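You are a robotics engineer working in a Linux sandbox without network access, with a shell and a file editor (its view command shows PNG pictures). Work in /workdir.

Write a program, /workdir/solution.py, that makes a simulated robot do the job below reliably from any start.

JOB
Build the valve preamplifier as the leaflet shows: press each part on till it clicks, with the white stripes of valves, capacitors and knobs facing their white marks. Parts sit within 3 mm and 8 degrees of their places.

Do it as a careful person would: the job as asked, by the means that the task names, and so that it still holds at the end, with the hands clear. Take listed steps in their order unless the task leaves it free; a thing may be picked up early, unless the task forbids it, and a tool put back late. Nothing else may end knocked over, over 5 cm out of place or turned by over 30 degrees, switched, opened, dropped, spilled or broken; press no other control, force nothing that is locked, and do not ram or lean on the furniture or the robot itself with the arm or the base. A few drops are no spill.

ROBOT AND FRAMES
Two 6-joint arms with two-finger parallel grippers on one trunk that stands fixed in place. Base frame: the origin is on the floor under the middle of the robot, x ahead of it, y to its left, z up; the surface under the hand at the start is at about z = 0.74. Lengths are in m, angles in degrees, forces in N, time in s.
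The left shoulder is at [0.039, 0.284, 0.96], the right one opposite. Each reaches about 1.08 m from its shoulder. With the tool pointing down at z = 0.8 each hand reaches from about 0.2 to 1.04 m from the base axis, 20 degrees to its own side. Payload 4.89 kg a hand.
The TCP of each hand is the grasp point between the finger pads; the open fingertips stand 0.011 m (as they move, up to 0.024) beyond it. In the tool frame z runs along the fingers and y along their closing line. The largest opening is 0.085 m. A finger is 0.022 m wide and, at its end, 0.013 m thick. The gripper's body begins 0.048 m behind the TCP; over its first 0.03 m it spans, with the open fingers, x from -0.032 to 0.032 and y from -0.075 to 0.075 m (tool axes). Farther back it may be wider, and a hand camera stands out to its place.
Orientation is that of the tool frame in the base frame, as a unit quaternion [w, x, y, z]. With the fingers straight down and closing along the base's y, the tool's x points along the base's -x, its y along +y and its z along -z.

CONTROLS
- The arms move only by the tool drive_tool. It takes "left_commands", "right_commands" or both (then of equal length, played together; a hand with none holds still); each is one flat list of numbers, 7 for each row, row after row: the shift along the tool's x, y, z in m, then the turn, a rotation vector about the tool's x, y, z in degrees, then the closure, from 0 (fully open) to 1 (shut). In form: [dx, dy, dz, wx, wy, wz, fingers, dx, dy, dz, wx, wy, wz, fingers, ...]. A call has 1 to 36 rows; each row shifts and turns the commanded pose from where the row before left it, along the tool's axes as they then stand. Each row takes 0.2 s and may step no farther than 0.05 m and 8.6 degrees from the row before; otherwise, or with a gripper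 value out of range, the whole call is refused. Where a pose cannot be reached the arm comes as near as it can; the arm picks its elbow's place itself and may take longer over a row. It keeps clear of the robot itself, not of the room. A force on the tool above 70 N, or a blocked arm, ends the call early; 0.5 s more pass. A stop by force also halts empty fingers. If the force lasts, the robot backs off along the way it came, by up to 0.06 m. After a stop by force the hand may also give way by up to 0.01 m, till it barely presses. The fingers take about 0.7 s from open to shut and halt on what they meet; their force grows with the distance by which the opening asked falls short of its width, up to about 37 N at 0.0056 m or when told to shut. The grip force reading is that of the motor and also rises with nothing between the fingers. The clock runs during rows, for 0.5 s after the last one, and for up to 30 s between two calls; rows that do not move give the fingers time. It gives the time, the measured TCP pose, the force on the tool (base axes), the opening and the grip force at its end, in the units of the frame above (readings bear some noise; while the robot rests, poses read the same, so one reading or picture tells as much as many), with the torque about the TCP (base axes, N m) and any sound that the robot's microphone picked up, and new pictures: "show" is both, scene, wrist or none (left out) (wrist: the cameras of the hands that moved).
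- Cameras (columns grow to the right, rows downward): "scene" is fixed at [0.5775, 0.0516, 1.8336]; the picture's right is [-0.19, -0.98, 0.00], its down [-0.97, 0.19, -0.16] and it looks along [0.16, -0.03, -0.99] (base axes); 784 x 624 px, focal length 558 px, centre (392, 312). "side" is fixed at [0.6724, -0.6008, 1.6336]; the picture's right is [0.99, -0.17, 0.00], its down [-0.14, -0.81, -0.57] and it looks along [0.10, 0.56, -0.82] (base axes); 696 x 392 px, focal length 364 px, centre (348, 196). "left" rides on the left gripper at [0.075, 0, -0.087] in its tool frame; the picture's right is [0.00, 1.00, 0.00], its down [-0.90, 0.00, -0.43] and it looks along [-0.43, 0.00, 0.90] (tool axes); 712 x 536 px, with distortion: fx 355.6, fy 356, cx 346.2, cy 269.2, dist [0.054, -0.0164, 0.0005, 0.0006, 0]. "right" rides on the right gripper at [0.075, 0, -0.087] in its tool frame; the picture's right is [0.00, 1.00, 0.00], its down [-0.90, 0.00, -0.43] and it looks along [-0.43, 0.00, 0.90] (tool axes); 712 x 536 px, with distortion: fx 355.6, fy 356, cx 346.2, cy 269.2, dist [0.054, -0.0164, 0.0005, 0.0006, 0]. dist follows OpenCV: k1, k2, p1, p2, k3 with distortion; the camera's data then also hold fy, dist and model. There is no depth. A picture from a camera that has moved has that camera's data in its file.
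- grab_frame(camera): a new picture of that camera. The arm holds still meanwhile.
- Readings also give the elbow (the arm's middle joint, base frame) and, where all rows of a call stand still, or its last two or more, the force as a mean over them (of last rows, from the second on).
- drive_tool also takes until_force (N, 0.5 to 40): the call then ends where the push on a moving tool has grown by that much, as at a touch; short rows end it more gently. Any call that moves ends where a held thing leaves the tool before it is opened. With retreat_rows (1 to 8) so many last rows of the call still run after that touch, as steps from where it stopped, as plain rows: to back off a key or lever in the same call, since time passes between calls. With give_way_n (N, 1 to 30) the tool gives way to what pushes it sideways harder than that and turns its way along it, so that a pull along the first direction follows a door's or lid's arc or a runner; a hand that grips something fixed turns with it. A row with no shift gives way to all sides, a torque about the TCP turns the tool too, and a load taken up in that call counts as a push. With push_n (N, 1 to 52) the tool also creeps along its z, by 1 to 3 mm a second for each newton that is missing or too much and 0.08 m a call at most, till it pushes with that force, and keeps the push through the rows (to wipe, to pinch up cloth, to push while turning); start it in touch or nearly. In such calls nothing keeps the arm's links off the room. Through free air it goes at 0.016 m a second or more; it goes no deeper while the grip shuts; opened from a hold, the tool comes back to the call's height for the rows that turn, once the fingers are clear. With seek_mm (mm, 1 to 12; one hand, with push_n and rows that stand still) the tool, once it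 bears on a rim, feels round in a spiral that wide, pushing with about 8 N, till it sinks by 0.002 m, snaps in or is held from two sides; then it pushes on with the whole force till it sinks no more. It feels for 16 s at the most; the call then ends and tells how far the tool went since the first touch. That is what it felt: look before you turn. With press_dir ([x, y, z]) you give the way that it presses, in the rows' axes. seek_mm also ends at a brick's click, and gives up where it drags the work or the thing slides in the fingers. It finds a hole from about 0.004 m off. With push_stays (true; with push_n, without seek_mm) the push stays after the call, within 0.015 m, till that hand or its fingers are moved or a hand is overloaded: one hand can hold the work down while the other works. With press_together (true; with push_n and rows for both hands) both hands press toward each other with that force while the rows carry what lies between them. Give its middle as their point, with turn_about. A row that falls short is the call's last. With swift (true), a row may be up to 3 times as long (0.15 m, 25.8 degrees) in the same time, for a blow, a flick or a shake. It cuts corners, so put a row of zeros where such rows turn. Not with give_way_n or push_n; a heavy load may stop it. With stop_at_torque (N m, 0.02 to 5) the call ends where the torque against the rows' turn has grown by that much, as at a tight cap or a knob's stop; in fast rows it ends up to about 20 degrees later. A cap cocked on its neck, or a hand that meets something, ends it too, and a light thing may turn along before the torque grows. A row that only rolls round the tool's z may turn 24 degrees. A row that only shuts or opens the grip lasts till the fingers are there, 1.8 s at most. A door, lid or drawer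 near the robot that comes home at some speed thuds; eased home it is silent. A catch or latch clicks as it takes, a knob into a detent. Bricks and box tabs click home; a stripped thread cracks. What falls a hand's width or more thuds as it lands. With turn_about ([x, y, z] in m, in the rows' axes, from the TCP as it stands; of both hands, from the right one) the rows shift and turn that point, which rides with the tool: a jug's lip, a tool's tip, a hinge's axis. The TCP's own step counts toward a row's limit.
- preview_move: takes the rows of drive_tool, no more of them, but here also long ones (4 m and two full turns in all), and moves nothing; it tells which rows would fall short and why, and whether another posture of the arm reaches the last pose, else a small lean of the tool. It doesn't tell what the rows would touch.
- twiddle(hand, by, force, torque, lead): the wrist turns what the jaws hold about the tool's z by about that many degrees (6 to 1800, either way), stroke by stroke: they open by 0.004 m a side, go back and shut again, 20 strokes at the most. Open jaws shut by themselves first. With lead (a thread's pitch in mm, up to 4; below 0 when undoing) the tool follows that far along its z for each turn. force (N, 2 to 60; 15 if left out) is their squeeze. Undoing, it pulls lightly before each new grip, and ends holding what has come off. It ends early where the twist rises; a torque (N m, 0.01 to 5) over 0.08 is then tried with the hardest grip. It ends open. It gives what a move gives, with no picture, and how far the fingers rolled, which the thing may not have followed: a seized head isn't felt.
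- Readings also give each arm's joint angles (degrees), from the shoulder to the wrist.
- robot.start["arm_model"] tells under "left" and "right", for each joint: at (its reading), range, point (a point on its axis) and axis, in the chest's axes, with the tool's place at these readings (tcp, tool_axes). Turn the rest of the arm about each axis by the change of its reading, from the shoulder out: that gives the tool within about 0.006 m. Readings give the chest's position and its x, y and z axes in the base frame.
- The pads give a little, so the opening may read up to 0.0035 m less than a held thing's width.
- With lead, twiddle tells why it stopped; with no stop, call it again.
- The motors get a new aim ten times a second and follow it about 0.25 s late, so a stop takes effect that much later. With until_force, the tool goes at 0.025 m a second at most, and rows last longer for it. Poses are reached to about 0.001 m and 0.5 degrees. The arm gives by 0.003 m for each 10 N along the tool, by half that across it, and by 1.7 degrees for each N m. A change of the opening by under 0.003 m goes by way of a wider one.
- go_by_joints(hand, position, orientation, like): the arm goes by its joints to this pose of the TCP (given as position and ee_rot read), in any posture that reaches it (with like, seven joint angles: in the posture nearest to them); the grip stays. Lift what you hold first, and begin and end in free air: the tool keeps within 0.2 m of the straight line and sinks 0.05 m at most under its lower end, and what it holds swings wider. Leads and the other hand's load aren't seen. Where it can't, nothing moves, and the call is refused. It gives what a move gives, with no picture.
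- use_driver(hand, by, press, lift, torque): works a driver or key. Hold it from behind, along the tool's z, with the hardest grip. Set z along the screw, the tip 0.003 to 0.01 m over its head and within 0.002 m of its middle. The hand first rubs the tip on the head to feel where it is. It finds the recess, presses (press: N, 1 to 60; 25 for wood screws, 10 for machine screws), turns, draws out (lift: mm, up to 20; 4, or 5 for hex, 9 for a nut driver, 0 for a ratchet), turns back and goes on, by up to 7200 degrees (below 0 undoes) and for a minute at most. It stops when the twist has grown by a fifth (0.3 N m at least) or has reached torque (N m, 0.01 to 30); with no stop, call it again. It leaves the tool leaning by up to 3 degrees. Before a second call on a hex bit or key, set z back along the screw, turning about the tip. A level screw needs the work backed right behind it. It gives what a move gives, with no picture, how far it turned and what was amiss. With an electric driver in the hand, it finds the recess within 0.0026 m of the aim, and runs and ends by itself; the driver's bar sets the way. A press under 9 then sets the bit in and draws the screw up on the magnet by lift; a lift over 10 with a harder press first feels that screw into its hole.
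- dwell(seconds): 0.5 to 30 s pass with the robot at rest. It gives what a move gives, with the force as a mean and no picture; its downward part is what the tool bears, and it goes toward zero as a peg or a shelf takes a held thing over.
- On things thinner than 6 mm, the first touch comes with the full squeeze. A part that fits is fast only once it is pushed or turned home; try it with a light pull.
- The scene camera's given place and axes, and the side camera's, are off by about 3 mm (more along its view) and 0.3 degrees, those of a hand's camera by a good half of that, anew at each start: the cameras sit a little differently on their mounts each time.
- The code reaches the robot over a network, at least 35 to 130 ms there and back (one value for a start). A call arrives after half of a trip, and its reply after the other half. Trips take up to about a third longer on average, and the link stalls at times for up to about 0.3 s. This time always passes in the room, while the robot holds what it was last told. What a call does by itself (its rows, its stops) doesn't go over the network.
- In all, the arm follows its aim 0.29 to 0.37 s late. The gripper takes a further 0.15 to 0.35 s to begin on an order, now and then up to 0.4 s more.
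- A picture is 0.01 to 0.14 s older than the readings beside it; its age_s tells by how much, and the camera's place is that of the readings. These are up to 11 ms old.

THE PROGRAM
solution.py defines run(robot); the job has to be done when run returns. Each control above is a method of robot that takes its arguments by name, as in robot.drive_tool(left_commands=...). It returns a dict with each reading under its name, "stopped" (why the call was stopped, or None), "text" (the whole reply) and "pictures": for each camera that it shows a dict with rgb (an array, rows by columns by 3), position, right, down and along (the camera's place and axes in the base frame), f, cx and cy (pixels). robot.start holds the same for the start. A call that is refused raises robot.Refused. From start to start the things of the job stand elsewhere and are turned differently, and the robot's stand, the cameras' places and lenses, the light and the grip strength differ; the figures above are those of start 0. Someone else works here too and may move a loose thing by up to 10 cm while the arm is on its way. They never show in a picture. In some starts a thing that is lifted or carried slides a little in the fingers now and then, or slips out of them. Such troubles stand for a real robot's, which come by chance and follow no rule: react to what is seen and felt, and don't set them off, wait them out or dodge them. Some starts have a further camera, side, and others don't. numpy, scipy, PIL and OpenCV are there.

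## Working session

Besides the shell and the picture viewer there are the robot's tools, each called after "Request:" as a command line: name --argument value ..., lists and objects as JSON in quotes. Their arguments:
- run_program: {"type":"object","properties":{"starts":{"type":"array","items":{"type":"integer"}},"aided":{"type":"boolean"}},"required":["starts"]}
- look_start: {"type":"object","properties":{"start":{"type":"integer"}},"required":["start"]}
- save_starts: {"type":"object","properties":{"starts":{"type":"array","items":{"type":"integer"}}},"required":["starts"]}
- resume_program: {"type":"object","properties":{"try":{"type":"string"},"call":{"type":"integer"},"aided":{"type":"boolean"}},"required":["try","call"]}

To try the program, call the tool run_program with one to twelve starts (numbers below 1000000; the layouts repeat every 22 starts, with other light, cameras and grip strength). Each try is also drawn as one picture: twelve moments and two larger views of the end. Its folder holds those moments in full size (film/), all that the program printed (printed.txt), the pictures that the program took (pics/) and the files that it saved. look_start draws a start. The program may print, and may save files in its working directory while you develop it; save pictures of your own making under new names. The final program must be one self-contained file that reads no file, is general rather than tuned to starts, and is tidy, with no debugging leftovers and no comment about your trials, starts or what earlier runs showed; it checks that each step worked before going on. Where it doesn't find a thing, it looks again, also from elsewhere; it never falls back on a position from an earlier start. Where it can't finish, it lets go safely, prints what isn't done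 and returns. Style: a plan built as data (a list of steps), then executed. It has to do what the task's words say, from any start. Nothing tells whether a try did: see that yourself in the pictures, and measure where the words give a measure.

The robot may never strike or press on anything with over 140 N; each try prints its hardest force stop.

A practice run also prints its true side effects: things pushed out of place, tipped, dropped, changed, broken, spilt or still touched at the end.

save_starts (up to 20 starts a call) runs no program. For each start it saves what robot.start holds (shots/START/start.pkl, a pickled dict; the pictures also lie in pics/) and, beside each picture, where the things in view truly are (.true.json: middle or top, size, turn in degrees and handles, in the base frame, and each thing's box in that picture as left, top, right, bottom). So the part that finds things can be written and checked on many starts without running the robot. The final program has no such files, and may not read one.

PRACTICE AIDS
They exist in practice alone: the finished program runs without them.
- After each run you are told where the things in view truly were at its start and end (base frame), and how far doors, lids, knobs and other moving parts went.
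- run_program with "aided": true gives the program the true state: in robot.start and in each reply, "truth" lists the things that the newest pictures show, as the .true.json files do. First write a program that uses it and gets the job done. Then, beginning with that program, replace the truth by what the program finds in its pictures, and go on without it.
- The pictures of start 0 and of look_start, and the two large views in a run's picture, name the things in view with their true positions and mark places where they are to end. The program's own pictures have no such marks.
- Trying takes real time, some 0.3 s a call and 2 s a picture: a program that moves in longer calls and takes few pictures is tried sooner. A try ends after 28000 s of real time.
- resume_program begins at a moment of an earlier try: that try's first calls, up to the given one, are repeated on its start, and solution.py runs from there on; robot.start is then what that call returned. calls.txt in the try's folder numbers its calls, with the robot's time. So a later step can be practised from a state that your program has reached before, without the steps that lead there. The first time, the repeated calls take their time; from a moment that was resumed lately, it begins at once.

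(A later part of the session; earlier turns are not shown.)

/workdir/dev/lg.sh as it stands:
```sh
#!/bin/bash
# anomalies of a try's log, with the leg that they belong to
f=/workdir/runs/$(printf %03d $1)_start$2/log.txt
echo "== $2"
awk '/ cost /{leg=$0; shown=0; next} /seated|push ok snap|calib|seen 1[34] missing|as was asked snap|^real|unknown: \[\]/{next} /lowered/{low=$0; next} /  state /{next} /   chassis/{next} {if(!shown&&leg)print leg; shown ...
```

Request:
run_program --starts '[165,166,167,168,169,170,171,172,173,174,176,177]' --aided true

```text
start 165: the program ran to its end; ended at 754 s after 302 calls; force stops 0; side effects: none; picture: runs/022_start165/film.png
truly, at the start (base frame, m): preamp chassis middle [0.795, -0.13, 0.774], turned -90.0 degrees; valve middle [0.656, 0.017, 0.78], turned 49.0 degrees; valve shield middle [0.973, -0.439, 0.774], turned 14.0 degrees; valve middle [0.772, 0.092, 0.785], turned -117.0 degrees; valve shield middle [0.937, -0.127, 0.774], turned 159.0 degrees; valve middle [0.988, 0.041, 0.78], turned -39.0 degrees; valve shield middle [0.657, -0.239, 0.774], turned -59.0 degrees; transformer middle [0.739, 0.288, 0.774], turned 159.0 degrees; transformer middle [0.978, -0.037, 0.774], turned 28.0 degrees; capacitor middle [0.667, 0.24, 0.753], turned -160.0 degrees; capacitor middle [0.993, 0.11, 0.754], turned 99.0 degrees; large knob middle [0.864, -0.342, 0.75], turned -165.0 degrees; small knob middle [0.895, -0.408, 0.75], turned -159.0 degrees; small knob middle [0.686, -0.342, 0.75], turned -22.0 degrees; large knob middle [0.693, -0.535, 0.75], turned 136.0 degrees; valve board middle [0.808, 0.127, 0.748], turned -92.0 degrees
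truly, at the end (base frame, m): preamp chassis middle [0.795, -0.13, 0.774], turned -90.0 degrees; valve middle [0.846, -0.13, 0.838], turned -90.0 degrees; valve shield middle [0.846, -0.071, 0.828], turned 89.0 degrees; valve middle [0.847, -0.187, 0.838], turned -89.0 degrees; valve shield middle [0.847, -0.187, 0.828], turned -111.0 degrees; valve middle [0.846, -0.071, 0.838], turned -89.0 degrees; valve shield middle [0.847, -0.129, 0.828], turned -13.0 degrees; transformer middle [0.847, -0.011, 0.832], turned 90.0 degrees; transformer middle [0.847, -0.248, 0.832], turned 90.0 degrees; capacitor middle [0.791, -0.218, 0.824], turned -90.0 degrees; capacitor middle [0.791, -0.042, 0.824], turned -90.0 degrees; large knob middle [0.739, -0.242, 0.807], turned -90.0 degrees; small knob middle [0.739, -0.09, 0.807], turned -90.0 degrees; small knob middle [0.739, -0.17, 0.807], turned -90.0 degrees; large knob middle [0.738, -0.018, 0.807], turned -89.0 degrees
The preamplifier is built.
real 1157 in robot calls 757 pictures 58

start 166: the program ran to its end; ended at 815 s after 307 calls; force stops 0; side effects: none; picture: runs/022_start166/film.png
truly, at the start (base frame, m): preamp chassis middle [0.798, -0.103, 0.774], turned -93.0 degrees; valve middle [0.992, -0.12, 0.78], turned -48.0 degrees; valve shield middle [0.883, -0.352, 0.774], turned -83.0 degrees; valve middle [0.63, -0.047, 0.78], turned -101.0 degrees; valve shield middle [0.648, -0.236, 0.774], turned -57.0 degrees; valve middle [0.961, -0.006, 0.78], turned -16.0 degrees; valve shield middle [0.911, -0.517, 0.774], turned -150.0 degrees; transformer middle [1.076, 0.158, 0.774], turned 147.0 degrees; transformer middle [0.752, 0.301, 0.774], turned -51.0 degrees; capacitor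 middle [0.671, 0.026, 0.754], turned -93.0 degrees; capacitor middle [0.775, 0.206, 0.771], turned -60.0 degrees; large knob middle [0.731, -0.319, 0.75], turned -23.0 degrees; small knob middle [0.642, -0.125, 0.75], turned 131.0 degrees; small knob middle [0.714, -0.459, 0.75], turned -103.0 degrees; large knob middle [0.978, -0.207, 0.75], turned -124.0 degrees; valve board middle [0.81, 0.17, 0.748], turned -90.0 degrees
truly, at the end (base frame, m): preamp chassis middle [0.798, -0.102, 0.774], turned -93.0 degrees; valve middle [0.853, -0.047, 0.838], turned -92.0 degrees; valve shield middle [0.847, -0.163, 0.828], turned -41.0 degrees; valve middle [0.85, -0.105, 0.838], turned -92.0 degrees; valve shield middle [0.853, -0.047, 0.828], turned -76.0 degrees; valve middle [0.846, -0.163, 0.838], turned -93.0 degrees; valve shield middle [0.85, -0.105, 0.828], turned -93.0 degrees; transformer middle [0.856, 0.013, 0.832], turned 87.0 degrees; transformer middle [0.843, -0.223, 0.832], turned 87.0 degrees; capacitor middle [0.789, -0.19, 0.824], turned -93.0 degrees; capacitor middle [0.798, -0.014, 0.824], turned -93.0 degrees; large knob middle [0.748, 0.012, 0.807], turned -94.0 degrees; small knob middle [0.74, -0.139, 0.807], turned -93.0 degrees; small knob middle [0.744, -0.059, 0.807], turned -93.0 degrees; large knob middle [0.736, -0.211, 0.807], turned -94.0 degrees
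The preamplifier is built.
real 1225 in robot calls 782 pictures 60

start 167: the program ran to its end; ended at 1197 s after 416 calls; force stops 0; side effects: none; picture: runs/022_start167/film.png
truly, at the start (base frame, m): preamp chassis middle [0.824, -0.095, 0.774], turned 180.0 degrees; valve middle [0.906, 0.251, 0.78], turned -106.0 degrees; valve shield middle [0.731, -0.36, 0.774], turned 84.0 degrees; valve middle [0.797, 0.225, 0.78], turned -117.0 degrees; valve shield middle [0.835, -0.315, 0.774], turned 8.0 degrees; valve middle [0.622, -0.033, 0.78], turned 154.0 degrees; valve shield middle [0.844, -0.495, 0.774], turned 48.0 degrees; transformer middle [0.855, 0.156, 0.779], turned -82.0 degrees; transformer middle [1.008, 0.156, 0.774], turned -96.0 degrees; capacitor middle [0.679, 0.255, 0.754], turned -89.0 degrees; capacitor middle [1.03, -0.018, 0.754], turned -170.0 degrees; large knob middle [0.965, -0.522, 0.75], turned 112.0 degrees; small knob middle [0.652, -0.281, 0.75], turned -2.0 degrees; small knob middle [0.742, -0.287, 0.75], turned 46.0 degrees; large knob middle [0.982, -0.392, 0.75], turned 16.0 degrees; valve board middle [0.81, 0.12, 0.748], turned -90.0 degrees
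truly, at the end (base frame, m): preamp chassis middle [0.824, -0.095, 0.774], turned 180.0 degrees; valve middle [0.765, -0.147, 0.838], turned -179.0 degrees; valve shield middle [0.765, -0.147, 0.828], turned 99.0 degrees; valve middle [0.881, -0.147, 0.838], turned 179.0 degrees; valve shield middle [0.881, -0.148, 0.828], turned 23.0 degrees; valve middle [0.823, -0.147, 0.838], turned 179.0 degrees; valve shield middle [0.823, -0.147, 0.828], turned 78.0 degrees; transformer middle [0.941, -0.148, 0.832], turned 180.0 degrees; transformer middle [0.706, -0.146, 0.832], turned 180.0 degrees; capacitor middle [0.736, -0.091, 0.824], turned 180.0 degrees; capacitor middle [0.912, -0.092, 0.824], turned 180.0 degrees; large knob middle [0.936, -0.04, 0.807], turned 179.0 degrees; small knob middle [0.784, -0.039, 0.807], turned 179.0 degrees; small knob middle [0.864, -0.04, 0.807], turned 180.0 degrees; large knob middle [0.712, -0.038, 0.807], turned 178.0 degrees
The preamplifier is built.
real 1667 in robot calls 1141 pictures 103

start 168: the program ran to its end; ended at 905 s after 340 calls; force stops 0; side effects: none; picture: runs/022_start168/film.png
truly, at the start (base frame, m): preamp chassis middle [0.793, 0.035, 0.774], turned -89.0 degrees; valve middle [0.644, 0.17, 0.78], turned 82.0 degrees; valve shield middle [1.088, -0.217, 0.774], turned 23.0 degrees; valve middle [0.696, 0.416, 0.78], turned 121.0 degrees; valve shield middle [0.868, -0.197, 0.774], turned -153.0 degrees; valve middle [0.634, 0.304, 0.78], turned 3.0 degrees; valve shield middle [0.701, -0.216, 0.774], turned -145.0 degrees; transformer middle [0.835, 0.404, 0.774], turned -168.0 degrees; transformer middle [0.946, 0.049, 0.774], turned -103.0 degrees; capacitor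 middle [0.635, 0.046, 0.754], turned -20.0 degrees; capacitor middle [0.939, 0.157, 0.754], turned 20.0 degrees; large knob middle [0.708, -0.312, 0.75], turned -52.0 degrees; small knob middle [0.665, -0.067, 0.75], turned -61.0 degrees; small knob middle [0.951, -0.122, 0.75], turned 131.0 degrees; large knob middle [0.98, -0.054, 0.75], turned -18.0 degrees; valve board middle [0.81, 0.27, 0.748], turned -90.0 degrees
truly, at the end (base frame, m): preamp chassis middle [0.793, 0.035, 0.774], turned -89.0 degrees; valve middle [0.845, 0.036, 0.838], turned -89.0 degrees; valve shield middle [0.846, -0.022, 0.828], turned 68.0 degrees; valve middle [0.844, 0.093, 0.838], turned -90.0 degrees; valve shield middle [0.845, 0.036, 0.828], turned -92.0 degrees; valve middle [0.846, -0.022, 0.838], turned -89.0 degrees; valve shield middle [0.844, 0.094, 0.828], turned -174.0 degrees; transformer middle [0.843, 0.154, 0.832], turned 91.0 degrees; transformer middle [0.846, -0.082, 0.832], turned 91.0 degrees; capacitor middle [0.79, -0.053, 0.824], turned -89.0 degrees; capacitor middle [0.787, 0.123, 0.824], turned -89.0 degrees; large knob middle [0.735, 0.146, 0.807], turned -90.0 degrees; small knob middle [0.736, 0.074, 0.807], turned -90.0 degrees; small knob middle [0.737, -0.006, 0.807], turned -89.0 degrees; large knob middle [0.738, -0.078, 0.807], turned -90.0 degrees
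The preamplifier is built.
real 1321 in robot calls 897 pictures 67

start 169: the program ran to its end; ended at 804 s after 319 calls; force stops 0; side effects: none; picture: runs/022_start169/film.png
truly, at the start (base frame, m): preamp chassis middle [0.8, 0.07, 0.774], turned -90.0 degrees; valve middle [0.674, 0.044, 0.78], turned 80.0 degrees; valve shield middle [0.666, -0.018, 0.774], turned 163.0 degrees; valve middle [0.653, 0.206, 0.78], turned -139.0 degrees; valve shield middle [0.937, -0.306, 0.774], turned -178.0 degrees; valve middle [0.937, 0.131, 0.78], turned 20.0 degrees; valve shield middle [0.963, 0.033, 0.774], turned 145.0 degrees; transformer middle [1.003, 0.187, 0.774], turned -102.0 degrees; transformer middle [0.918, 0.284, 0.779], turned -96.0 degrees; capacitor middle [0.923, 0.439, 0.754], turned -111.0 degrees; capacitor middle [0.732, 0.441, 0.754], turned 127.0 degrees; large knob middle [0.903, -0.153, 0.75], turned 90.0 degrees; small knob middle [0.835, -0.366, 0.75], turned 56.0 degrees; small knob middle [0.786, -0.194, 0.75], turned -103.0 degrees; large knob middle [0.716, -0.355, 0.75], turned 61.0 degrees; valve board middle [0.81, 0.32, 0.748], turned -90.0 degrees
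truly, at the end (base frame, m): preamp chassis middle [0.8, 0.07, 0.774], turned -90.0 degrees; valve middle [0.852, 0.011, 0.838], turned -90.0 degrees; valve shield middle [0.852, 0.07, 0.828], turned 147.0 degrees; valve middle [0.852, 0.07, 0.838], turned -90.0 degrees; valve shield middle [0.852, 0.012, 0.828], turned -119.0 degrees; valve middle [0.852, 0.128, 0.838], turned -90.0 degrees; valve shield middle [0.852, 0.128, 0.828], turned 144.0 degrees; transformer middle [0.852, 0.188, 0.832], turned 90.0 degrees; transformer middle [0.852, -0.048, 0.832], turned -90.0 degrees; capacitor middle [0.796, -0.018, 0.824], turned -90.0 degrees; capacitor middle [0.796, 0.158, 0.824], turned -90.0 degrees; large knob middle [0.744, -0.042, 0.807], turned -90.0 degrees; small knob middle [0.744, 0.03, 0.807], turned -89.0 degrees; small knob middle [0.744, 0.11, 0.807], turned -90.0 degrees; large knob middle [0.744, 0.182, 0.807], turned -90.0 degrees
The preamplifier is built.
real 1200 in robot calls 798 pictures 65

start 170: the program ran to its end; ended at 864 s after 340 calls; force stops 0; side effects: none; picture: runs/022_start170/film.png
truly, at the start (base frame, m): preamp chassis middle [0.838, -0.093, 0.774], turned -89.0 degrees; valve middle [0.754, 0.279, 0.78], turned 67.0 degrees; valve shield middle [0.769, -0.344, 0.774], turned -113.0 degrees; valve middle [0.664, -0.029, 0.78], turned -99.0 degrees; valve shield middle [0.814, -0.491, 0.774], turned -180.0 degrees; valve middle [0.684, -0.092, 0.78], turned 3.0 degrees; valve shield middle [0.922, -0.44, 0.774], turned 34.0 degrees; transformer middle [0.821, 0.336, 0.774], turned 51.0 degrees; transformer middle [0.997, 0.161, 0.774], turned -47.0 degrees; capacitor middle [0.67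, 0.058, 0.754], turned 63.0 degrees; capacitor middle [0.97, -0.074, 0.754], turned 21.0 degrees; large knob middle [0.706, -0.414, 0.75], turned -68.0 degrees; small knob middle [0.979, -0.002, 0.75], turned -132.0 degrees; small knob middle [0.675, -0.305, 0.75], turned -73.0 degrees; large knob middle [0.697, -0.169, 0.75], turned 45.0 degrees; valve board middle [0.81, 0.17, 0.748], turned -90.0 degrees
truly, at the end (base frame, m): preamp chassis middle [0.838, -0.093, 0.774], turned -89.0 degrees; valve middle [0.891, -0.149, 0.838], turned -88.0 degrees; valve shield middle [0.891, -0.15, 0.828], turned -52.0 degrees; valve middle [0.89, -0.091, 0.838], turned -89.0 degrees; valve shield middle [0.89, -0.092, 0.828], turned -104.0 degrees; valve middle [0.889, -0.033, 0.838], turned -89.0 degrees; valve shield middle [0.889, -0.034, 0.828], turned 109.0 degrees; transformer middle [0.888, 0.027, 0.832], turned -89.0 degrees; transformer middle [0.892, -0.21, 0.832], turned 91.0 degrees; capacitor middle [0.832, -0.005, 0.824], turned -89.0 degrees; capacitor middle [0.836, -0.181, 0.824], turned -89.0 degrees; large knob middle [0.78, 0.018, 0.807], turned -90.0 degrees; small knob middle [0.783, -0.134, 0.807], turned -89.0 degrees; small knob middle [0.781, -0.054, 0.807], turned -89.0 degrees; large knob middle [0.784, -0.206, 0.807], turned -88.0 degrees
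The preamplifier is built.
real 1355 in robot calls 886 pictures 68

start 171: the program ran to its end; ended at 857 s after 344 calls; force stops 0; side effects: none; picture: runs/022_start171/film.png
truly, at the start (base frame, m): preamp chassis middle [0.864, -0.037, 0.774], turned 176.0 degrees; valve middle [0.769, 0.1, 0.78], turned 179.0 degrees; valve shield middle [0.934, -0.244, 0.774], turned -62.0 degrees; valve middle [0.961, 0.109, 0.78], turned -125.0 degrees; valve shield middle [1.11, -0.318, 0.774], turned -33.0 degrees; valve middle [1.04, 0.299, 0.78], turned 26.0 degrees; valve shield middle [0.919, -0.373, 0.774], turned 135.0 degrees; transformer middle [0.823, 0.381, 0.774], turned 158.0 degrees; transformer middle [0.844, 0.107, 0.774], turned -77.0 degrees; capacitor middle [0.734, 0.385, 0.754], turned -122.0 degrees; capacitor middle [0.962, 0.315, 0.758], turned 40.0 degrees; large knob middle [0.773, -0.367, 0.75], turned -49.0 degrees; small knob middle [0.854, -0.244, 0.75], turned -48.0 degrees; small knob middle [0.863, -0.192, 0.75], turned -19.0 degrees; large knob middle [0.74, -0.192, 0.75], turned 156.0 degrees; valve board middle [0.86, 0.22, 0.748], turned -90.0 degrees
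truly, at the end (base frame, m): preamp chassis middle [0.864, -0.037, 0.774], turned 176.0 degrees; valve middle [0.86, -0.089, 0.838], turned 174.0 degrees; valve shield middle [0.86, -0.088, 0.828], turned -52.0 degrees; valve middle [0.917, -0.093, 0.838], turned 175.0 degrees; valve shield middle [0.802, -0.084, 0.828], turned -23.0 degrees; valve middle [0.802, -0.084, 0.838], turned 175.0 degrees; valve shield middle [0.918, -0.093, 0.828], turned 145.0 degrees; transformer middle [0.977, -0.097, 0.832], turned -4.0 degrees; transformer middle [0.743, -0.08, 0.832], turned -4.0 degrees; capacitor middle [0.952, -0.039, 0.824], turned 176.0 degrees; capacitor middle [0.776, -0.026, 0.824], turned 176.0 degrees; large knob middle [0.756, 0.028, 0.807], turned 175.0 degrees; small knob middle [0.908, 0.016, 0.807], turned 177.0 degrees; small knob middle [0.828, 0.022, 0.807], turned 175.0 degrees; large knob middle [0.98, 0.011, 0.807], turned 175.0 degrees
The preamplifier is built.
real 1232 in robot calls 837 pictures 67

start 172: the program ran to its end; ended at 915 s after 373 calls; force stops 0; side effects: none; picture: runs/022_start172/film.png
truly, at the start (base frame, m): preamp chassis middle [0.866, -0.148, 0.774], turned -94.0 degrees; valve middle [0.675, -0.104, 0.78], turned 160.0 degrees; valve shield middle [0.728, -0.355, 0.774], turned -29.0 degrees; valve middle [0.692, 0.019, 0.78], turned 62.0 degrees; valve shield middle [0.941, -0.412, 0.774], turned 1.0 degrees; valve middle [1.04, -0.077, 0.78], turned 104.0 degrees; valve shield middle [0.825, -0.434, 0.774], turned -66.0 degrees; transformer middle [0.929, 0.147, 0.779], turned -90.0 degrees; transformer middle [1.019, -0.159, 0.774], turned 99.0 degrees; capacitor middle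 [0.964, 0.318, 0.754], turned 131.0 degrees; capacitor middle [0.785, 0.29, 0.754], turned 101.0 degrees; large knob middle [0.719, -0.267, 0.75], turned -151.0 degrees; small knob middle [0.828, -0.522, 0.75], turned -55.0 degrees; small knob middle [1.01, -0.251, 0.75], turned 86.0 degrees; large knob middle [0.702, -0.188, 0.75], turned -14.0 degrees
truly, at the end (base frame, m): preamp chassis middle [0.865, -0.148, 0.774], turned -94.0 degrees; valve middle [0.922, -0.093, 0.838], turned -95.0 degrees; valve shield middle [0.922, -0.094, 0.828], turned 26.0 degrees; valve middle [0.913, -0.21, 0.838], turned -95.0 degrees; valve shield middle [0.913, -0.21, 0.828], turned 71.0 degrees; valve middle [0.917, -0.153, 0.838], turned -94.0 degrees; valve shield middle [0.917, -0.152, 0.828], turned 4.0 degrees; transformer middle [0.926, -0.034, 0.832], turned -94.0 degrees; transformer middle [0.908, -0.269, 0.832], turned -94.0 degrees; capacitor middle [0.855, -0.235, 0.824], turned -94.0 degrees; capacitor middle [0.868, -0.06, 0.824], turned -94.0 degrees; large knob middle [0.801, -0.255, 0.807], turned -95.0 degrees; small knob middle [0.813, -0.104, 0.807], turned -95.0 degrees; small knob middle [0.807, -0.183, 0.807], turned -94.0 degrees; large knob middle [0.818, -0.032, 0.807], turned -95.0 degrees
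The preamplifier is built.
real 1358 in robot calls 937 pictures 71

start 173: the program ran to its end; ended at 925 s after 355 calls; force stops 0; side effects: none; picture: runs/022_start173/film.png
truly, at the start (base frame, m): preamp chassis middle [0.8, -0.13, 0.774], turned -90.0 degrees; valve middle [0.919, 0.278, 0.78], turned 109.0 degrees; valve shield middle [0.729, -0.378, 0.774], turned 175.0 degrees; valve middle [0.652, 0.152, 0.78], turned -169.0 degrees; valve shield middle [0.896, -0.453, 0.774], turned -131.0 degrees; valve middle [0.677, 0.28, 0.78], turned 129.0 degrees; valve shield middle [0.777, -0.493, 0.774], turned -106.0 degrees; transformer middle [0.872, 0.172, 0.779], turned -79.0 degrees; transformer middle [0.942, -0.238, 0.774], turned 148.0 degrees; capacitor middle [0.92, -0.006, 0.753], turned 160.0 degrees; capacitor middle [0.759, 0.247, 0.754], turned -83.0 degrees; large knob middle [0.655, -0.171, 0.75], turned 78.0 degrees; small knob middle [0.988, -0.338, 0.75], turned -95.0 degrees; small knob middle [0.685, -0.46, 0.75], turned -44.0 degrees; large knob middle [0.811, -0.379, 0.75], turned 62.0 degrees; valve board middle [0.829, 0.133, 0.748], turned -87.0 degrees
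truly, at the end (base frame, m): preamp chassis middle [0.8, -0.13, 0.774], turned -90.0 degrees; valve middle [0.851, -0.188, 0.838], turned -89.0 degrees; valve shield middle [0.852, -0.188, 0.828], turned -125.0 degrees; valve middle [0.852, -0.13, 0.838], turned -89.0 degrees; valve shield middle [0.852, -0.072, 0.828], turned -72.0 degrees; valve middle [0.852, -0.072, 0.838], turned -91.0 degrees; valve shield middle [0.852, -0.13, 0.828], turned -47.0 degrees; transformer middle [0.851, -0.012, 0.832], turned -90.0 degrees; transformer middle [0.852, -0.248, 0.832], turned -90.0 degrees; capacitor middle [0.795, -0.218, 0.824], turned -90.0 degrees; capacitor middle [0.796, -0.042, 0.824], turned -90.0 degrees; large knob middle [0.744, -0.018, 0.807], turned -90.0 degrees; small knob middle [0.744, -0.17, 0.807], turned -90.0 degrees; small knob middle [0.744, -0.09, 0.807], turned -90.0 degrees; large knob middle [0.744, -0.242, 0.807], turned -90.0 degrees
The preamplifier is built.
real 1388 in robot calls 916 pictures 71

start 174: the program ran to its end; ended at 1254 s after 484 calls; force stops 0; side effects: none; picture: runs/022_start174/film.png
truly, at the start (base frame, m): preamp chassis middle [0.843, 0.062, 0.774], turned -90.0 degrees; valve middle [0.63, 0.249, 0.78], turned -160.0 degrees; valve shield middle [0.8, -0.188, 0.774], turned 101.0 degrees; valve middle [0.893, 0.473, 0.78], turned -24.0 degrees; valve shield middle [1.005, -0.28, 0.774], turned -25.0 degrees; valve middle [0.718, 0.485, 0.78], turned 49.0 degrees; valve shield middle [0.721, -0.149, 0.774], turned -28.0 degrees; transformer middle [0.887, 0.355, 0.779], turned -84.0 degrees; transformer middle [0.997, 0.044, 0.774], turned 53.0 degrees; capacitor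 middle [0.679, 0.416, 0.754], turned 104.0 degrees; capacitor middle [0.967, 0.17, 0.754], turned -169.0 degrees; large knob middle [1.026, -0.172, 0.75], turned -117.0 degrees; small knob middle [0.672, 0.047, 0.75], turned 27.0 degrees; small knob middle [0.757, -0.256, 0.75], turned 179.0 degrees; large knob middle [0.651, -0.127, 0.75], turned -172.0 degrees; valve board middle [0.841, 0.32, 0.748], turned -92.0 degrees
truly, at the end (base frame, m): preamp chassis middle [0.843, 0.062, 0.774], turned -90.0 degrees; valve middle [0.894, 0.004, 0.838], turned -89.0 degrees; valve shield middle [0.895, 0.12, 0.828], turned 71.0 degrees; valve middle [0.894, 0.063, 0.838], turned -91.0 degrees; valve shield middle [0.895, 0.004, 0.828], turned -137.0 degrees; valve middle [0.895, 0.121, 0.838], turned -90.0 degrees; valve shield middle [0.895, 0.062, 0.828], turned -58.0 degrees; transformer middle [0.894, 0.18, 0.832], turned 90.0 degrees; transformer middle [0.894, -0.055, 0.832], turned 90.0 degrees; capacitor middle [0.839, -0.026, 0.824], turned -90.0 degrees; capacitor middle [0.839, 0.15, 0.823], turned -90.0 degrees; large knob middle [0.786, -0.05, 0.807], turned -91.0 degrees; small knob middle [0.787, 0.022, 0.807], turned -90.0 degrees; small knob middle [0.787, 0.102, 0.807], turned -95.0 degrees; large knob middle [0.787, 0.174, 0.807], turned -90.0 degrees
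The preamplifier is built.
real 1686 in robot calls 1165 pictures 101

start 176: the program ran to its end; ended at 947 s after 351 calls; force stops 0; side effects: none; picture: runs/022_start176/film.png
truly, at the start (base frame, m): preamp chassis middle [0.809, -0.052, 0.774], turned -90.0 degrees; valve middle [0.658, 0.089, 0.78], turned 4.0 degrees; valve shield middle [0.959, -0.129, 0.774], turned 29.0 degrees; valve middle [0.627, 0.238, 0.78], turned -76.0 degrees; valve shield middle [0.821, -0.421, 0.774], turned 77.0 degrees; valve middle [0.987, 0.022, 0.78], turned 98.0 degrees; valve shield middle [0.793, -0.284, 0.774], turned -43.0 degrees; transformer middle [0.822, 0.392, 0.774], turned -134.0 degrees; transformer middle [1.016, 0.273, 0.774], turned -116.0 degrees; capacitor middle [0.801, 0.341, 0.754], turned 106.0 degrees; capacitor middle [0.771, 0.254, 0.771], turned -61.0 degrees; large knob middle [0.957, -0.233, 0.75], turned 116.0 degrees; small knob middle [0.686, 0.012, 0.75], turned 82.0 degrees; small knob middle [0.7, -0.357, 0.75], turned 82.0 degrees; large knob middle [0.641, -0.173, 0.75], turned 81.0 degrees; valve board middle [0.805, 0.217, 0.748], turned -91.0 degrees
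truly, at the end (base frame, m): preamp chassis middle [0.808, -0.052, 0.774], turned -90.0 degrees; valve middle [0.861, 0.006, 0.838], turned -91.0 degrees; valve shield middle [0.86, -0.11, 0.828], turned 59.0 degrees; valve middle [0.86, -0.052, 0.838], turned -90.0 degrees; valve shield middle [0.861, 0.006, 0.828], turned 151.0 degrees; valve middle [0.86, -0.11, 0.838], turned -90.0 degrees; valve shield middle [0.86, -0.052, 0.828], turned 16.0 degrees; transformer middle [0.861, 0.066, 0.832], turned -90.0 degrees; transformer middle [0.859, -0.171, 0.832], turned -90.0 degrees; capacitor middle [0.803, -0.14, 0.824], turned -90.0 degrees; capacitor middle [0.805, 0.036, 0.824], turned -90.0 degrees; large knob middle [0.752, -0.163, 0.807], turned -91.0 degrees; small knob middle [0.752, -0.091, 0.807], turned -90.0 degrees; small knob middle [0.753, -0.011, 0.807], turned -91.0 degrees; large knob middle [0.753, 0.061, 0.807], turned -90.0 degrees
The preamplifier is built.
real 1367 in robot calls 924 pictures 76

start 177: the program ran to its end; ended at 915 s after 351 calls; force stops 0; side effects: none; picture: runs/022_start177/film.png
truly, at the start (base frame, m): preamp chassis middle [0.8, 0.07, 0.774], turned -90.0 degrees; valve middle [0.759, 0.469, 0.78], turned 38.0 degrees; valve shield middle [0.802, -0.261, 0.774], turned 87.0 degrees; valve middle [0.763, 0.284, 0.785], turned -117.0 degrees; valve shield middle [0.923, -0.327, 0.774], turned -145.0 degrees; valve middle [0.656, 0.006, 0.78], turned 119.0 degrees; valve shield middle [0.953, 0.069, 0.774], turned 165.0 degrees; transformer middle [0.845, 0.354, 0.779], turned -84.0 degrees; transformer middle [0.662, 0.206, 0.774], turned -96.0 degrees; capacitor middle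 [0.907, 0.509, 0.754], turned 148.0 degrees; capacitor middle [0.674, 0.14, 0.754], turned 133.0 degrees; large knob middle [0.672, -0.145, 0.75], turned 96.0 degrees; small knob middle [0.669, -0.22, 0.75], turned 166.0 degrees; small knob middle [0.9, -0.191, 0.75], turned -71.0 degrees; large knob middle [0.938, -0.032, 0.75], turned 88.0 degrees; valve board middle [0.799, 0.319, 0.748], turned -92.0 degrees
truly, at the end (base frame, m): preamp chassis middle [0.8, 0.069, 0.774], turned -90.0 degrees; valve middle [0.852, 0.127, 0.838], turned -90.0 degrees; valve shield middle [0.852, 0.127, 0.828], turned 162.0 degrees; valve middle [0.852, 0.069, 0.838], turned -89.0 degrees; valve shield middle [0.852, 0.069, 0.828], turned -85.0 degrees; valve middle [0.852, 0.011, 0.838], turned -90.0 degrees; valve shield middle [0.852, 0.011, 0.828], turned 106.0 degrees; transformer middle [0.852, 0.187, 0.832], turned -90.0 degrees; transformer middle [0.852, -0.049, 0.832], turned -90.0 degrees; capacitor middle [0.796, 0.157, 0.824], turned -90.0 degrees; capacitor middle [0.796, -0.019, 0.824], turned -90.0 degrees; large knob middle [0.744, 0.181, 0.807], turned -90.0 degrees; small knob middle [0.744, 0.029, 0.807], turned -91.0 degrees; small knob middle [0.744, 0.109, 0.807], turned -90.0 degrees; large knob middle [0.744, -0.043, 0.807], turned -91.0 degrees
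The preamplifier is built.
real 1390 in robot calls 885 pictures 69
```

```bash
cd /workdir; for s in 165 166 168 169 170 171 172 173 176 177; do W=120 dev/lg.sh 22 $s 30 | grep -v "prepared\|knob LEVEL: \|The pre\|board lost\|lowered"; done
```

```text
== 165
== 166
== 168
== 169
== 170
169 474 transformer OUTPUT: yellow transformer[0.996, 0.161, 0.78] left tilt 30 h 44 w 37 to [0.758, 0.325, 0.751] cost 
177 491 l thud F [-0.2, 0.2, 1.1] w 0.0003
Setback: the yellow transformer has left the fingers
178 492 l the held thing left the tool F [0.3, -0.2, -0.6] w 0.0003
180 495 seen +yellow transformer[0.766, 0.321, 0.78]
261 692 knob TREBLE: red knob[0.747, -0.564, 0.75] right tilt 0 h 32 w 26 seat cost 0.5
267 707 r the held thing left the tool thud F [0.1, 0.1, -0.6] w 0.0001
Setback: the right arm was stopped on its way
270 712 seen +red knob[0.668, -0.478, 0.75]
290 756 knob TREBLE: red knob[0.758, -0.325, 0.75] right tilt 0 h 32 w 26 seat cost 0.4
299 775 turned in hand 3.3
306 796 turned in hand 3.7
== 171
== 172
== 173
 47 153 seen -yellow transformer[0.942, -0.238, 0.78] +yellow transformer[0.914, -0.316, 0.78]
184 521 transformer INPUT: green transformer[0.872, 0.172, 0.785] left tilt 15 h 44 w 37 seat cost 0.5
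198 560 l push ok F [-0.9, -0.5, 0.5] w 0.038 [-0.0021, 0.0, -0.0026]
199 562 bore down 20.0 depth 3.0 went [0.2, 0.2, -3.1] [-1.4 1.1 0.3] True True
== 176
 18 62 seen -green transformer[0.822, 0.393, 0.78] +green transformer[0.88, 0.458, 0.78]
191 521 transformer INPUT: green transformer[0.886, 0.466, 0.763]L left tilt 45 h 57 w 37 seat cost 1.2
205 574 l push F [-3.0, -2.6, 3.8] w 0.0379 [-0.0002, 0.0015, -0.005]
206 575 bore down 20.0 depth -0.1 went [0.2, 0.0, -0.3] [-1.1 -3.5 -1.2] False True
208 578 l snap F [-1.7, 0.9, -0.2] w 0.0385
209 583 l push ok F [0.4, -0.4, 3.0] w 0.038 [-0.0017, -0.0005, -0.0004]
224 619 transformer OUTPUT: yellow transformer[0.773, -0.284, 0.78] right tilt 0 h 45 w 37 seat cost 0.3
238 663 r push ok F [-0.2, -1.2, 0.5] w 0.038 [-0.0008, -0.0027, -0.0034]
239 664 bore down 20.0 depth 1.8 went [0.3, 0.5, -1.5] [ 3. 1.7 -1.6] True True
== 177
 46 144 seen -shield[0.803, -0.26, 0.774] +shield[0.873, -0.329, 0.774]
```

```bash
cd /workdir; for s in 167 174; do W=135 dev/lg.sh 22 $s 60 | grep -v "prepared\|knob LEVEL: \|The pre\|board lost"; done
```

```text
== 167
 43 129 valve V2: capacitor[1.03, -0.023, 0.753]L right NUDGE lean 38 axis -80 way [-13.4, 73.8, 0.0] cost 0
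 50 161 nudged, expect capacitor[1.017, 0.05, 0.753]L truth [([1.022, 0.053, 0.753], -176.0, 90)]
235 671 right capacitor: capacitor[0.671, 0.254, 0.753]L left tilt 60 h 34 w 26 seat cost 2.9
244 695 lowered 4.4 err[6.0, 10.0, 1.0] yaw-73 tilt0/22
245 712 l push F [3.8, -1.2, 8.5] w 0.0267 [-0.0043, -0.0034, -0.0014]
246 714 bore down 20.0 depth 2.7 went [-0.6, -0.5, -3.6] [ 0. 0.4 -0.2] False True
249 735 l push F [2.6, 0.5, 7.7] w 0.0 [-0.0074, -0.0013, 0.0]
251 738 draw out 0.015 True [ 0.5 0.9 -0.6]
254 742 lowered 0.1 notruth
Setback: right capacitor did not click
257 748 seen +capacitor[0.695, -0.103, 0.808]L
267 776 right capacitor: capacitor[0.693, -0.106, 0.808]L right NUDGE lean 28 axis -177 way [-15.0, -0.8, 0.0] cost 0
274 806 nudged, expect capacitor[0.679, -0.106, 0.808]L truth [([0.695, -0.106, 0.807], -83.0, 90)]
280 819 right capacitor: capacitor[0.689, -0.106, 0.809]L left NUDGE lean 28 axis -172 way [-14.9, -2.0, 0.0] cost 0
288 859 nudged, expect capacitor[0.674, -0.108, 0.809]L truth [([0.692, -0.106, 0.807], -83.0, 90)]
304 899 right capacitor: capacitor[0.686, -0.107, 0.808]L left tilt 87 h 16 w 53 to [0.881, 0.265, 0.753]L cost 24.9
Setback: did not get down to the capacitor
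326 979 right capacitor: capacitor[0.677, -0.101, 0.808]L left tilt 45 h 41 w 26 to [0.703, 0.155, 0.756] cost 5.6
339 1010 lowered 15.3 err[3.0, 1.0, 4.0] yaw26 tilt0/2
340 1018 l push ok F [-0.5, -0.4, 0.0] w 0.0265 [0.0034, -0.0017, -0.0094]
== 174
160 471 shield V3: shield[1.005, -0.28, 0.774] right tilt 30 h 61 w 44 seat cost 0.3
166 492 r the held thing left the tool F [0.2, -0.4, 0.0] w 0.0002
Setback: the shield has left the fingers
169 499 seen +shield[0.907, -0.297, 0.774]
184 539 shield V3: shield[0.758, -0.165, 0.762]L right tilt 30 h 61 w 44 seat cost 0.7
200 576 bore down 20.0 depth -0.1 went [0.7, -0.5, -5.1] [-1.7 2.8 1.6] False False
202 578 draw out 0.0175 True [ 0.1 0.7 -0.9]
Setback: shield V3 did not click
296 819 right capacitor: capacitor[0.686, 0.418, 0.753]L left tilt 45 h 38 w 26 to [0.738, 0.359, 0.756] cost 7.8
293 812 lowered 8.1 err[0.0, -0.0, -0.0] yaw0 tilt0/0
Setback: did not get down to the capacitor
309 850 right capacitor: capacitor[0.686, 0.418, 0.753]L left tilt 45 h 38 w 26 to [0.738, 0.359, 0.756] cost 11.8
Setback: did not get down to the capacitor
375 1012 knob BASS: red knob[0.673, 0.047, 0.75] left tilt 0 h 32 w 26 seat cost 0.6
382 1028 l the held thing left the tool thud F [0.3, 0.5, -0.3] w 0.0
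Setback: the left arm was stopped on its way
385 1034 seen +red knob[0.705, 0.031, 0.75]
392 1054 knob BASS: red knob[0.758, -0.257, 0.75] right tilt 15 h 32 w 26 seat cost 0.7
400 1072 turned in hand 4.1
```

```bash
cd /workdir; ls; ls src dev; wc -l src/*; diff -r src /tmp/src_v16 && echo same; ls runs 2>/dev/null | tail -5
```

```text
dev
pics
runs
shots
solution.py
src
start0
t2.py
tools_mont.py
v
dev:
ba0.py
build.py
cal0.pkl
cam.py
colstat.py
debug.py
dv
e1.py
ed.py
kin.py
lg.sh
lib.py
mont.py
rp.py
t_big.py
t_drop.py
t_end.py
t_f.py
t_hand.py
t_lean.py
t_lean2.py
t_loc.py
t_nudge.py
t_parts.py
t_plan.py
t_rev.py
t_seq.py
t_stance.py
t_w.py
top.py
x1.py
x2.py
x3.py
x4.py
xb.py
xch.py
xlib.py

src:
s1_head.py
s2_geometry.py
s3_vision.py
s4_finders.py
s5_bench.py
s6_planner.py
s7_arm.py
s8_builder.py
   107 src/s1_head.py
   340 src/s2_geometry.py
   374 src/s3_vision.py
   370 src/s4_finders.py
   205 src/s5_bench.py
   461 src/s6_planner.py
   139 src/s7_arm.py
   381 src/s8_builder.py
  2377 total
same
022_start172
022_start173
022_start174
022_start176
022_start177
```

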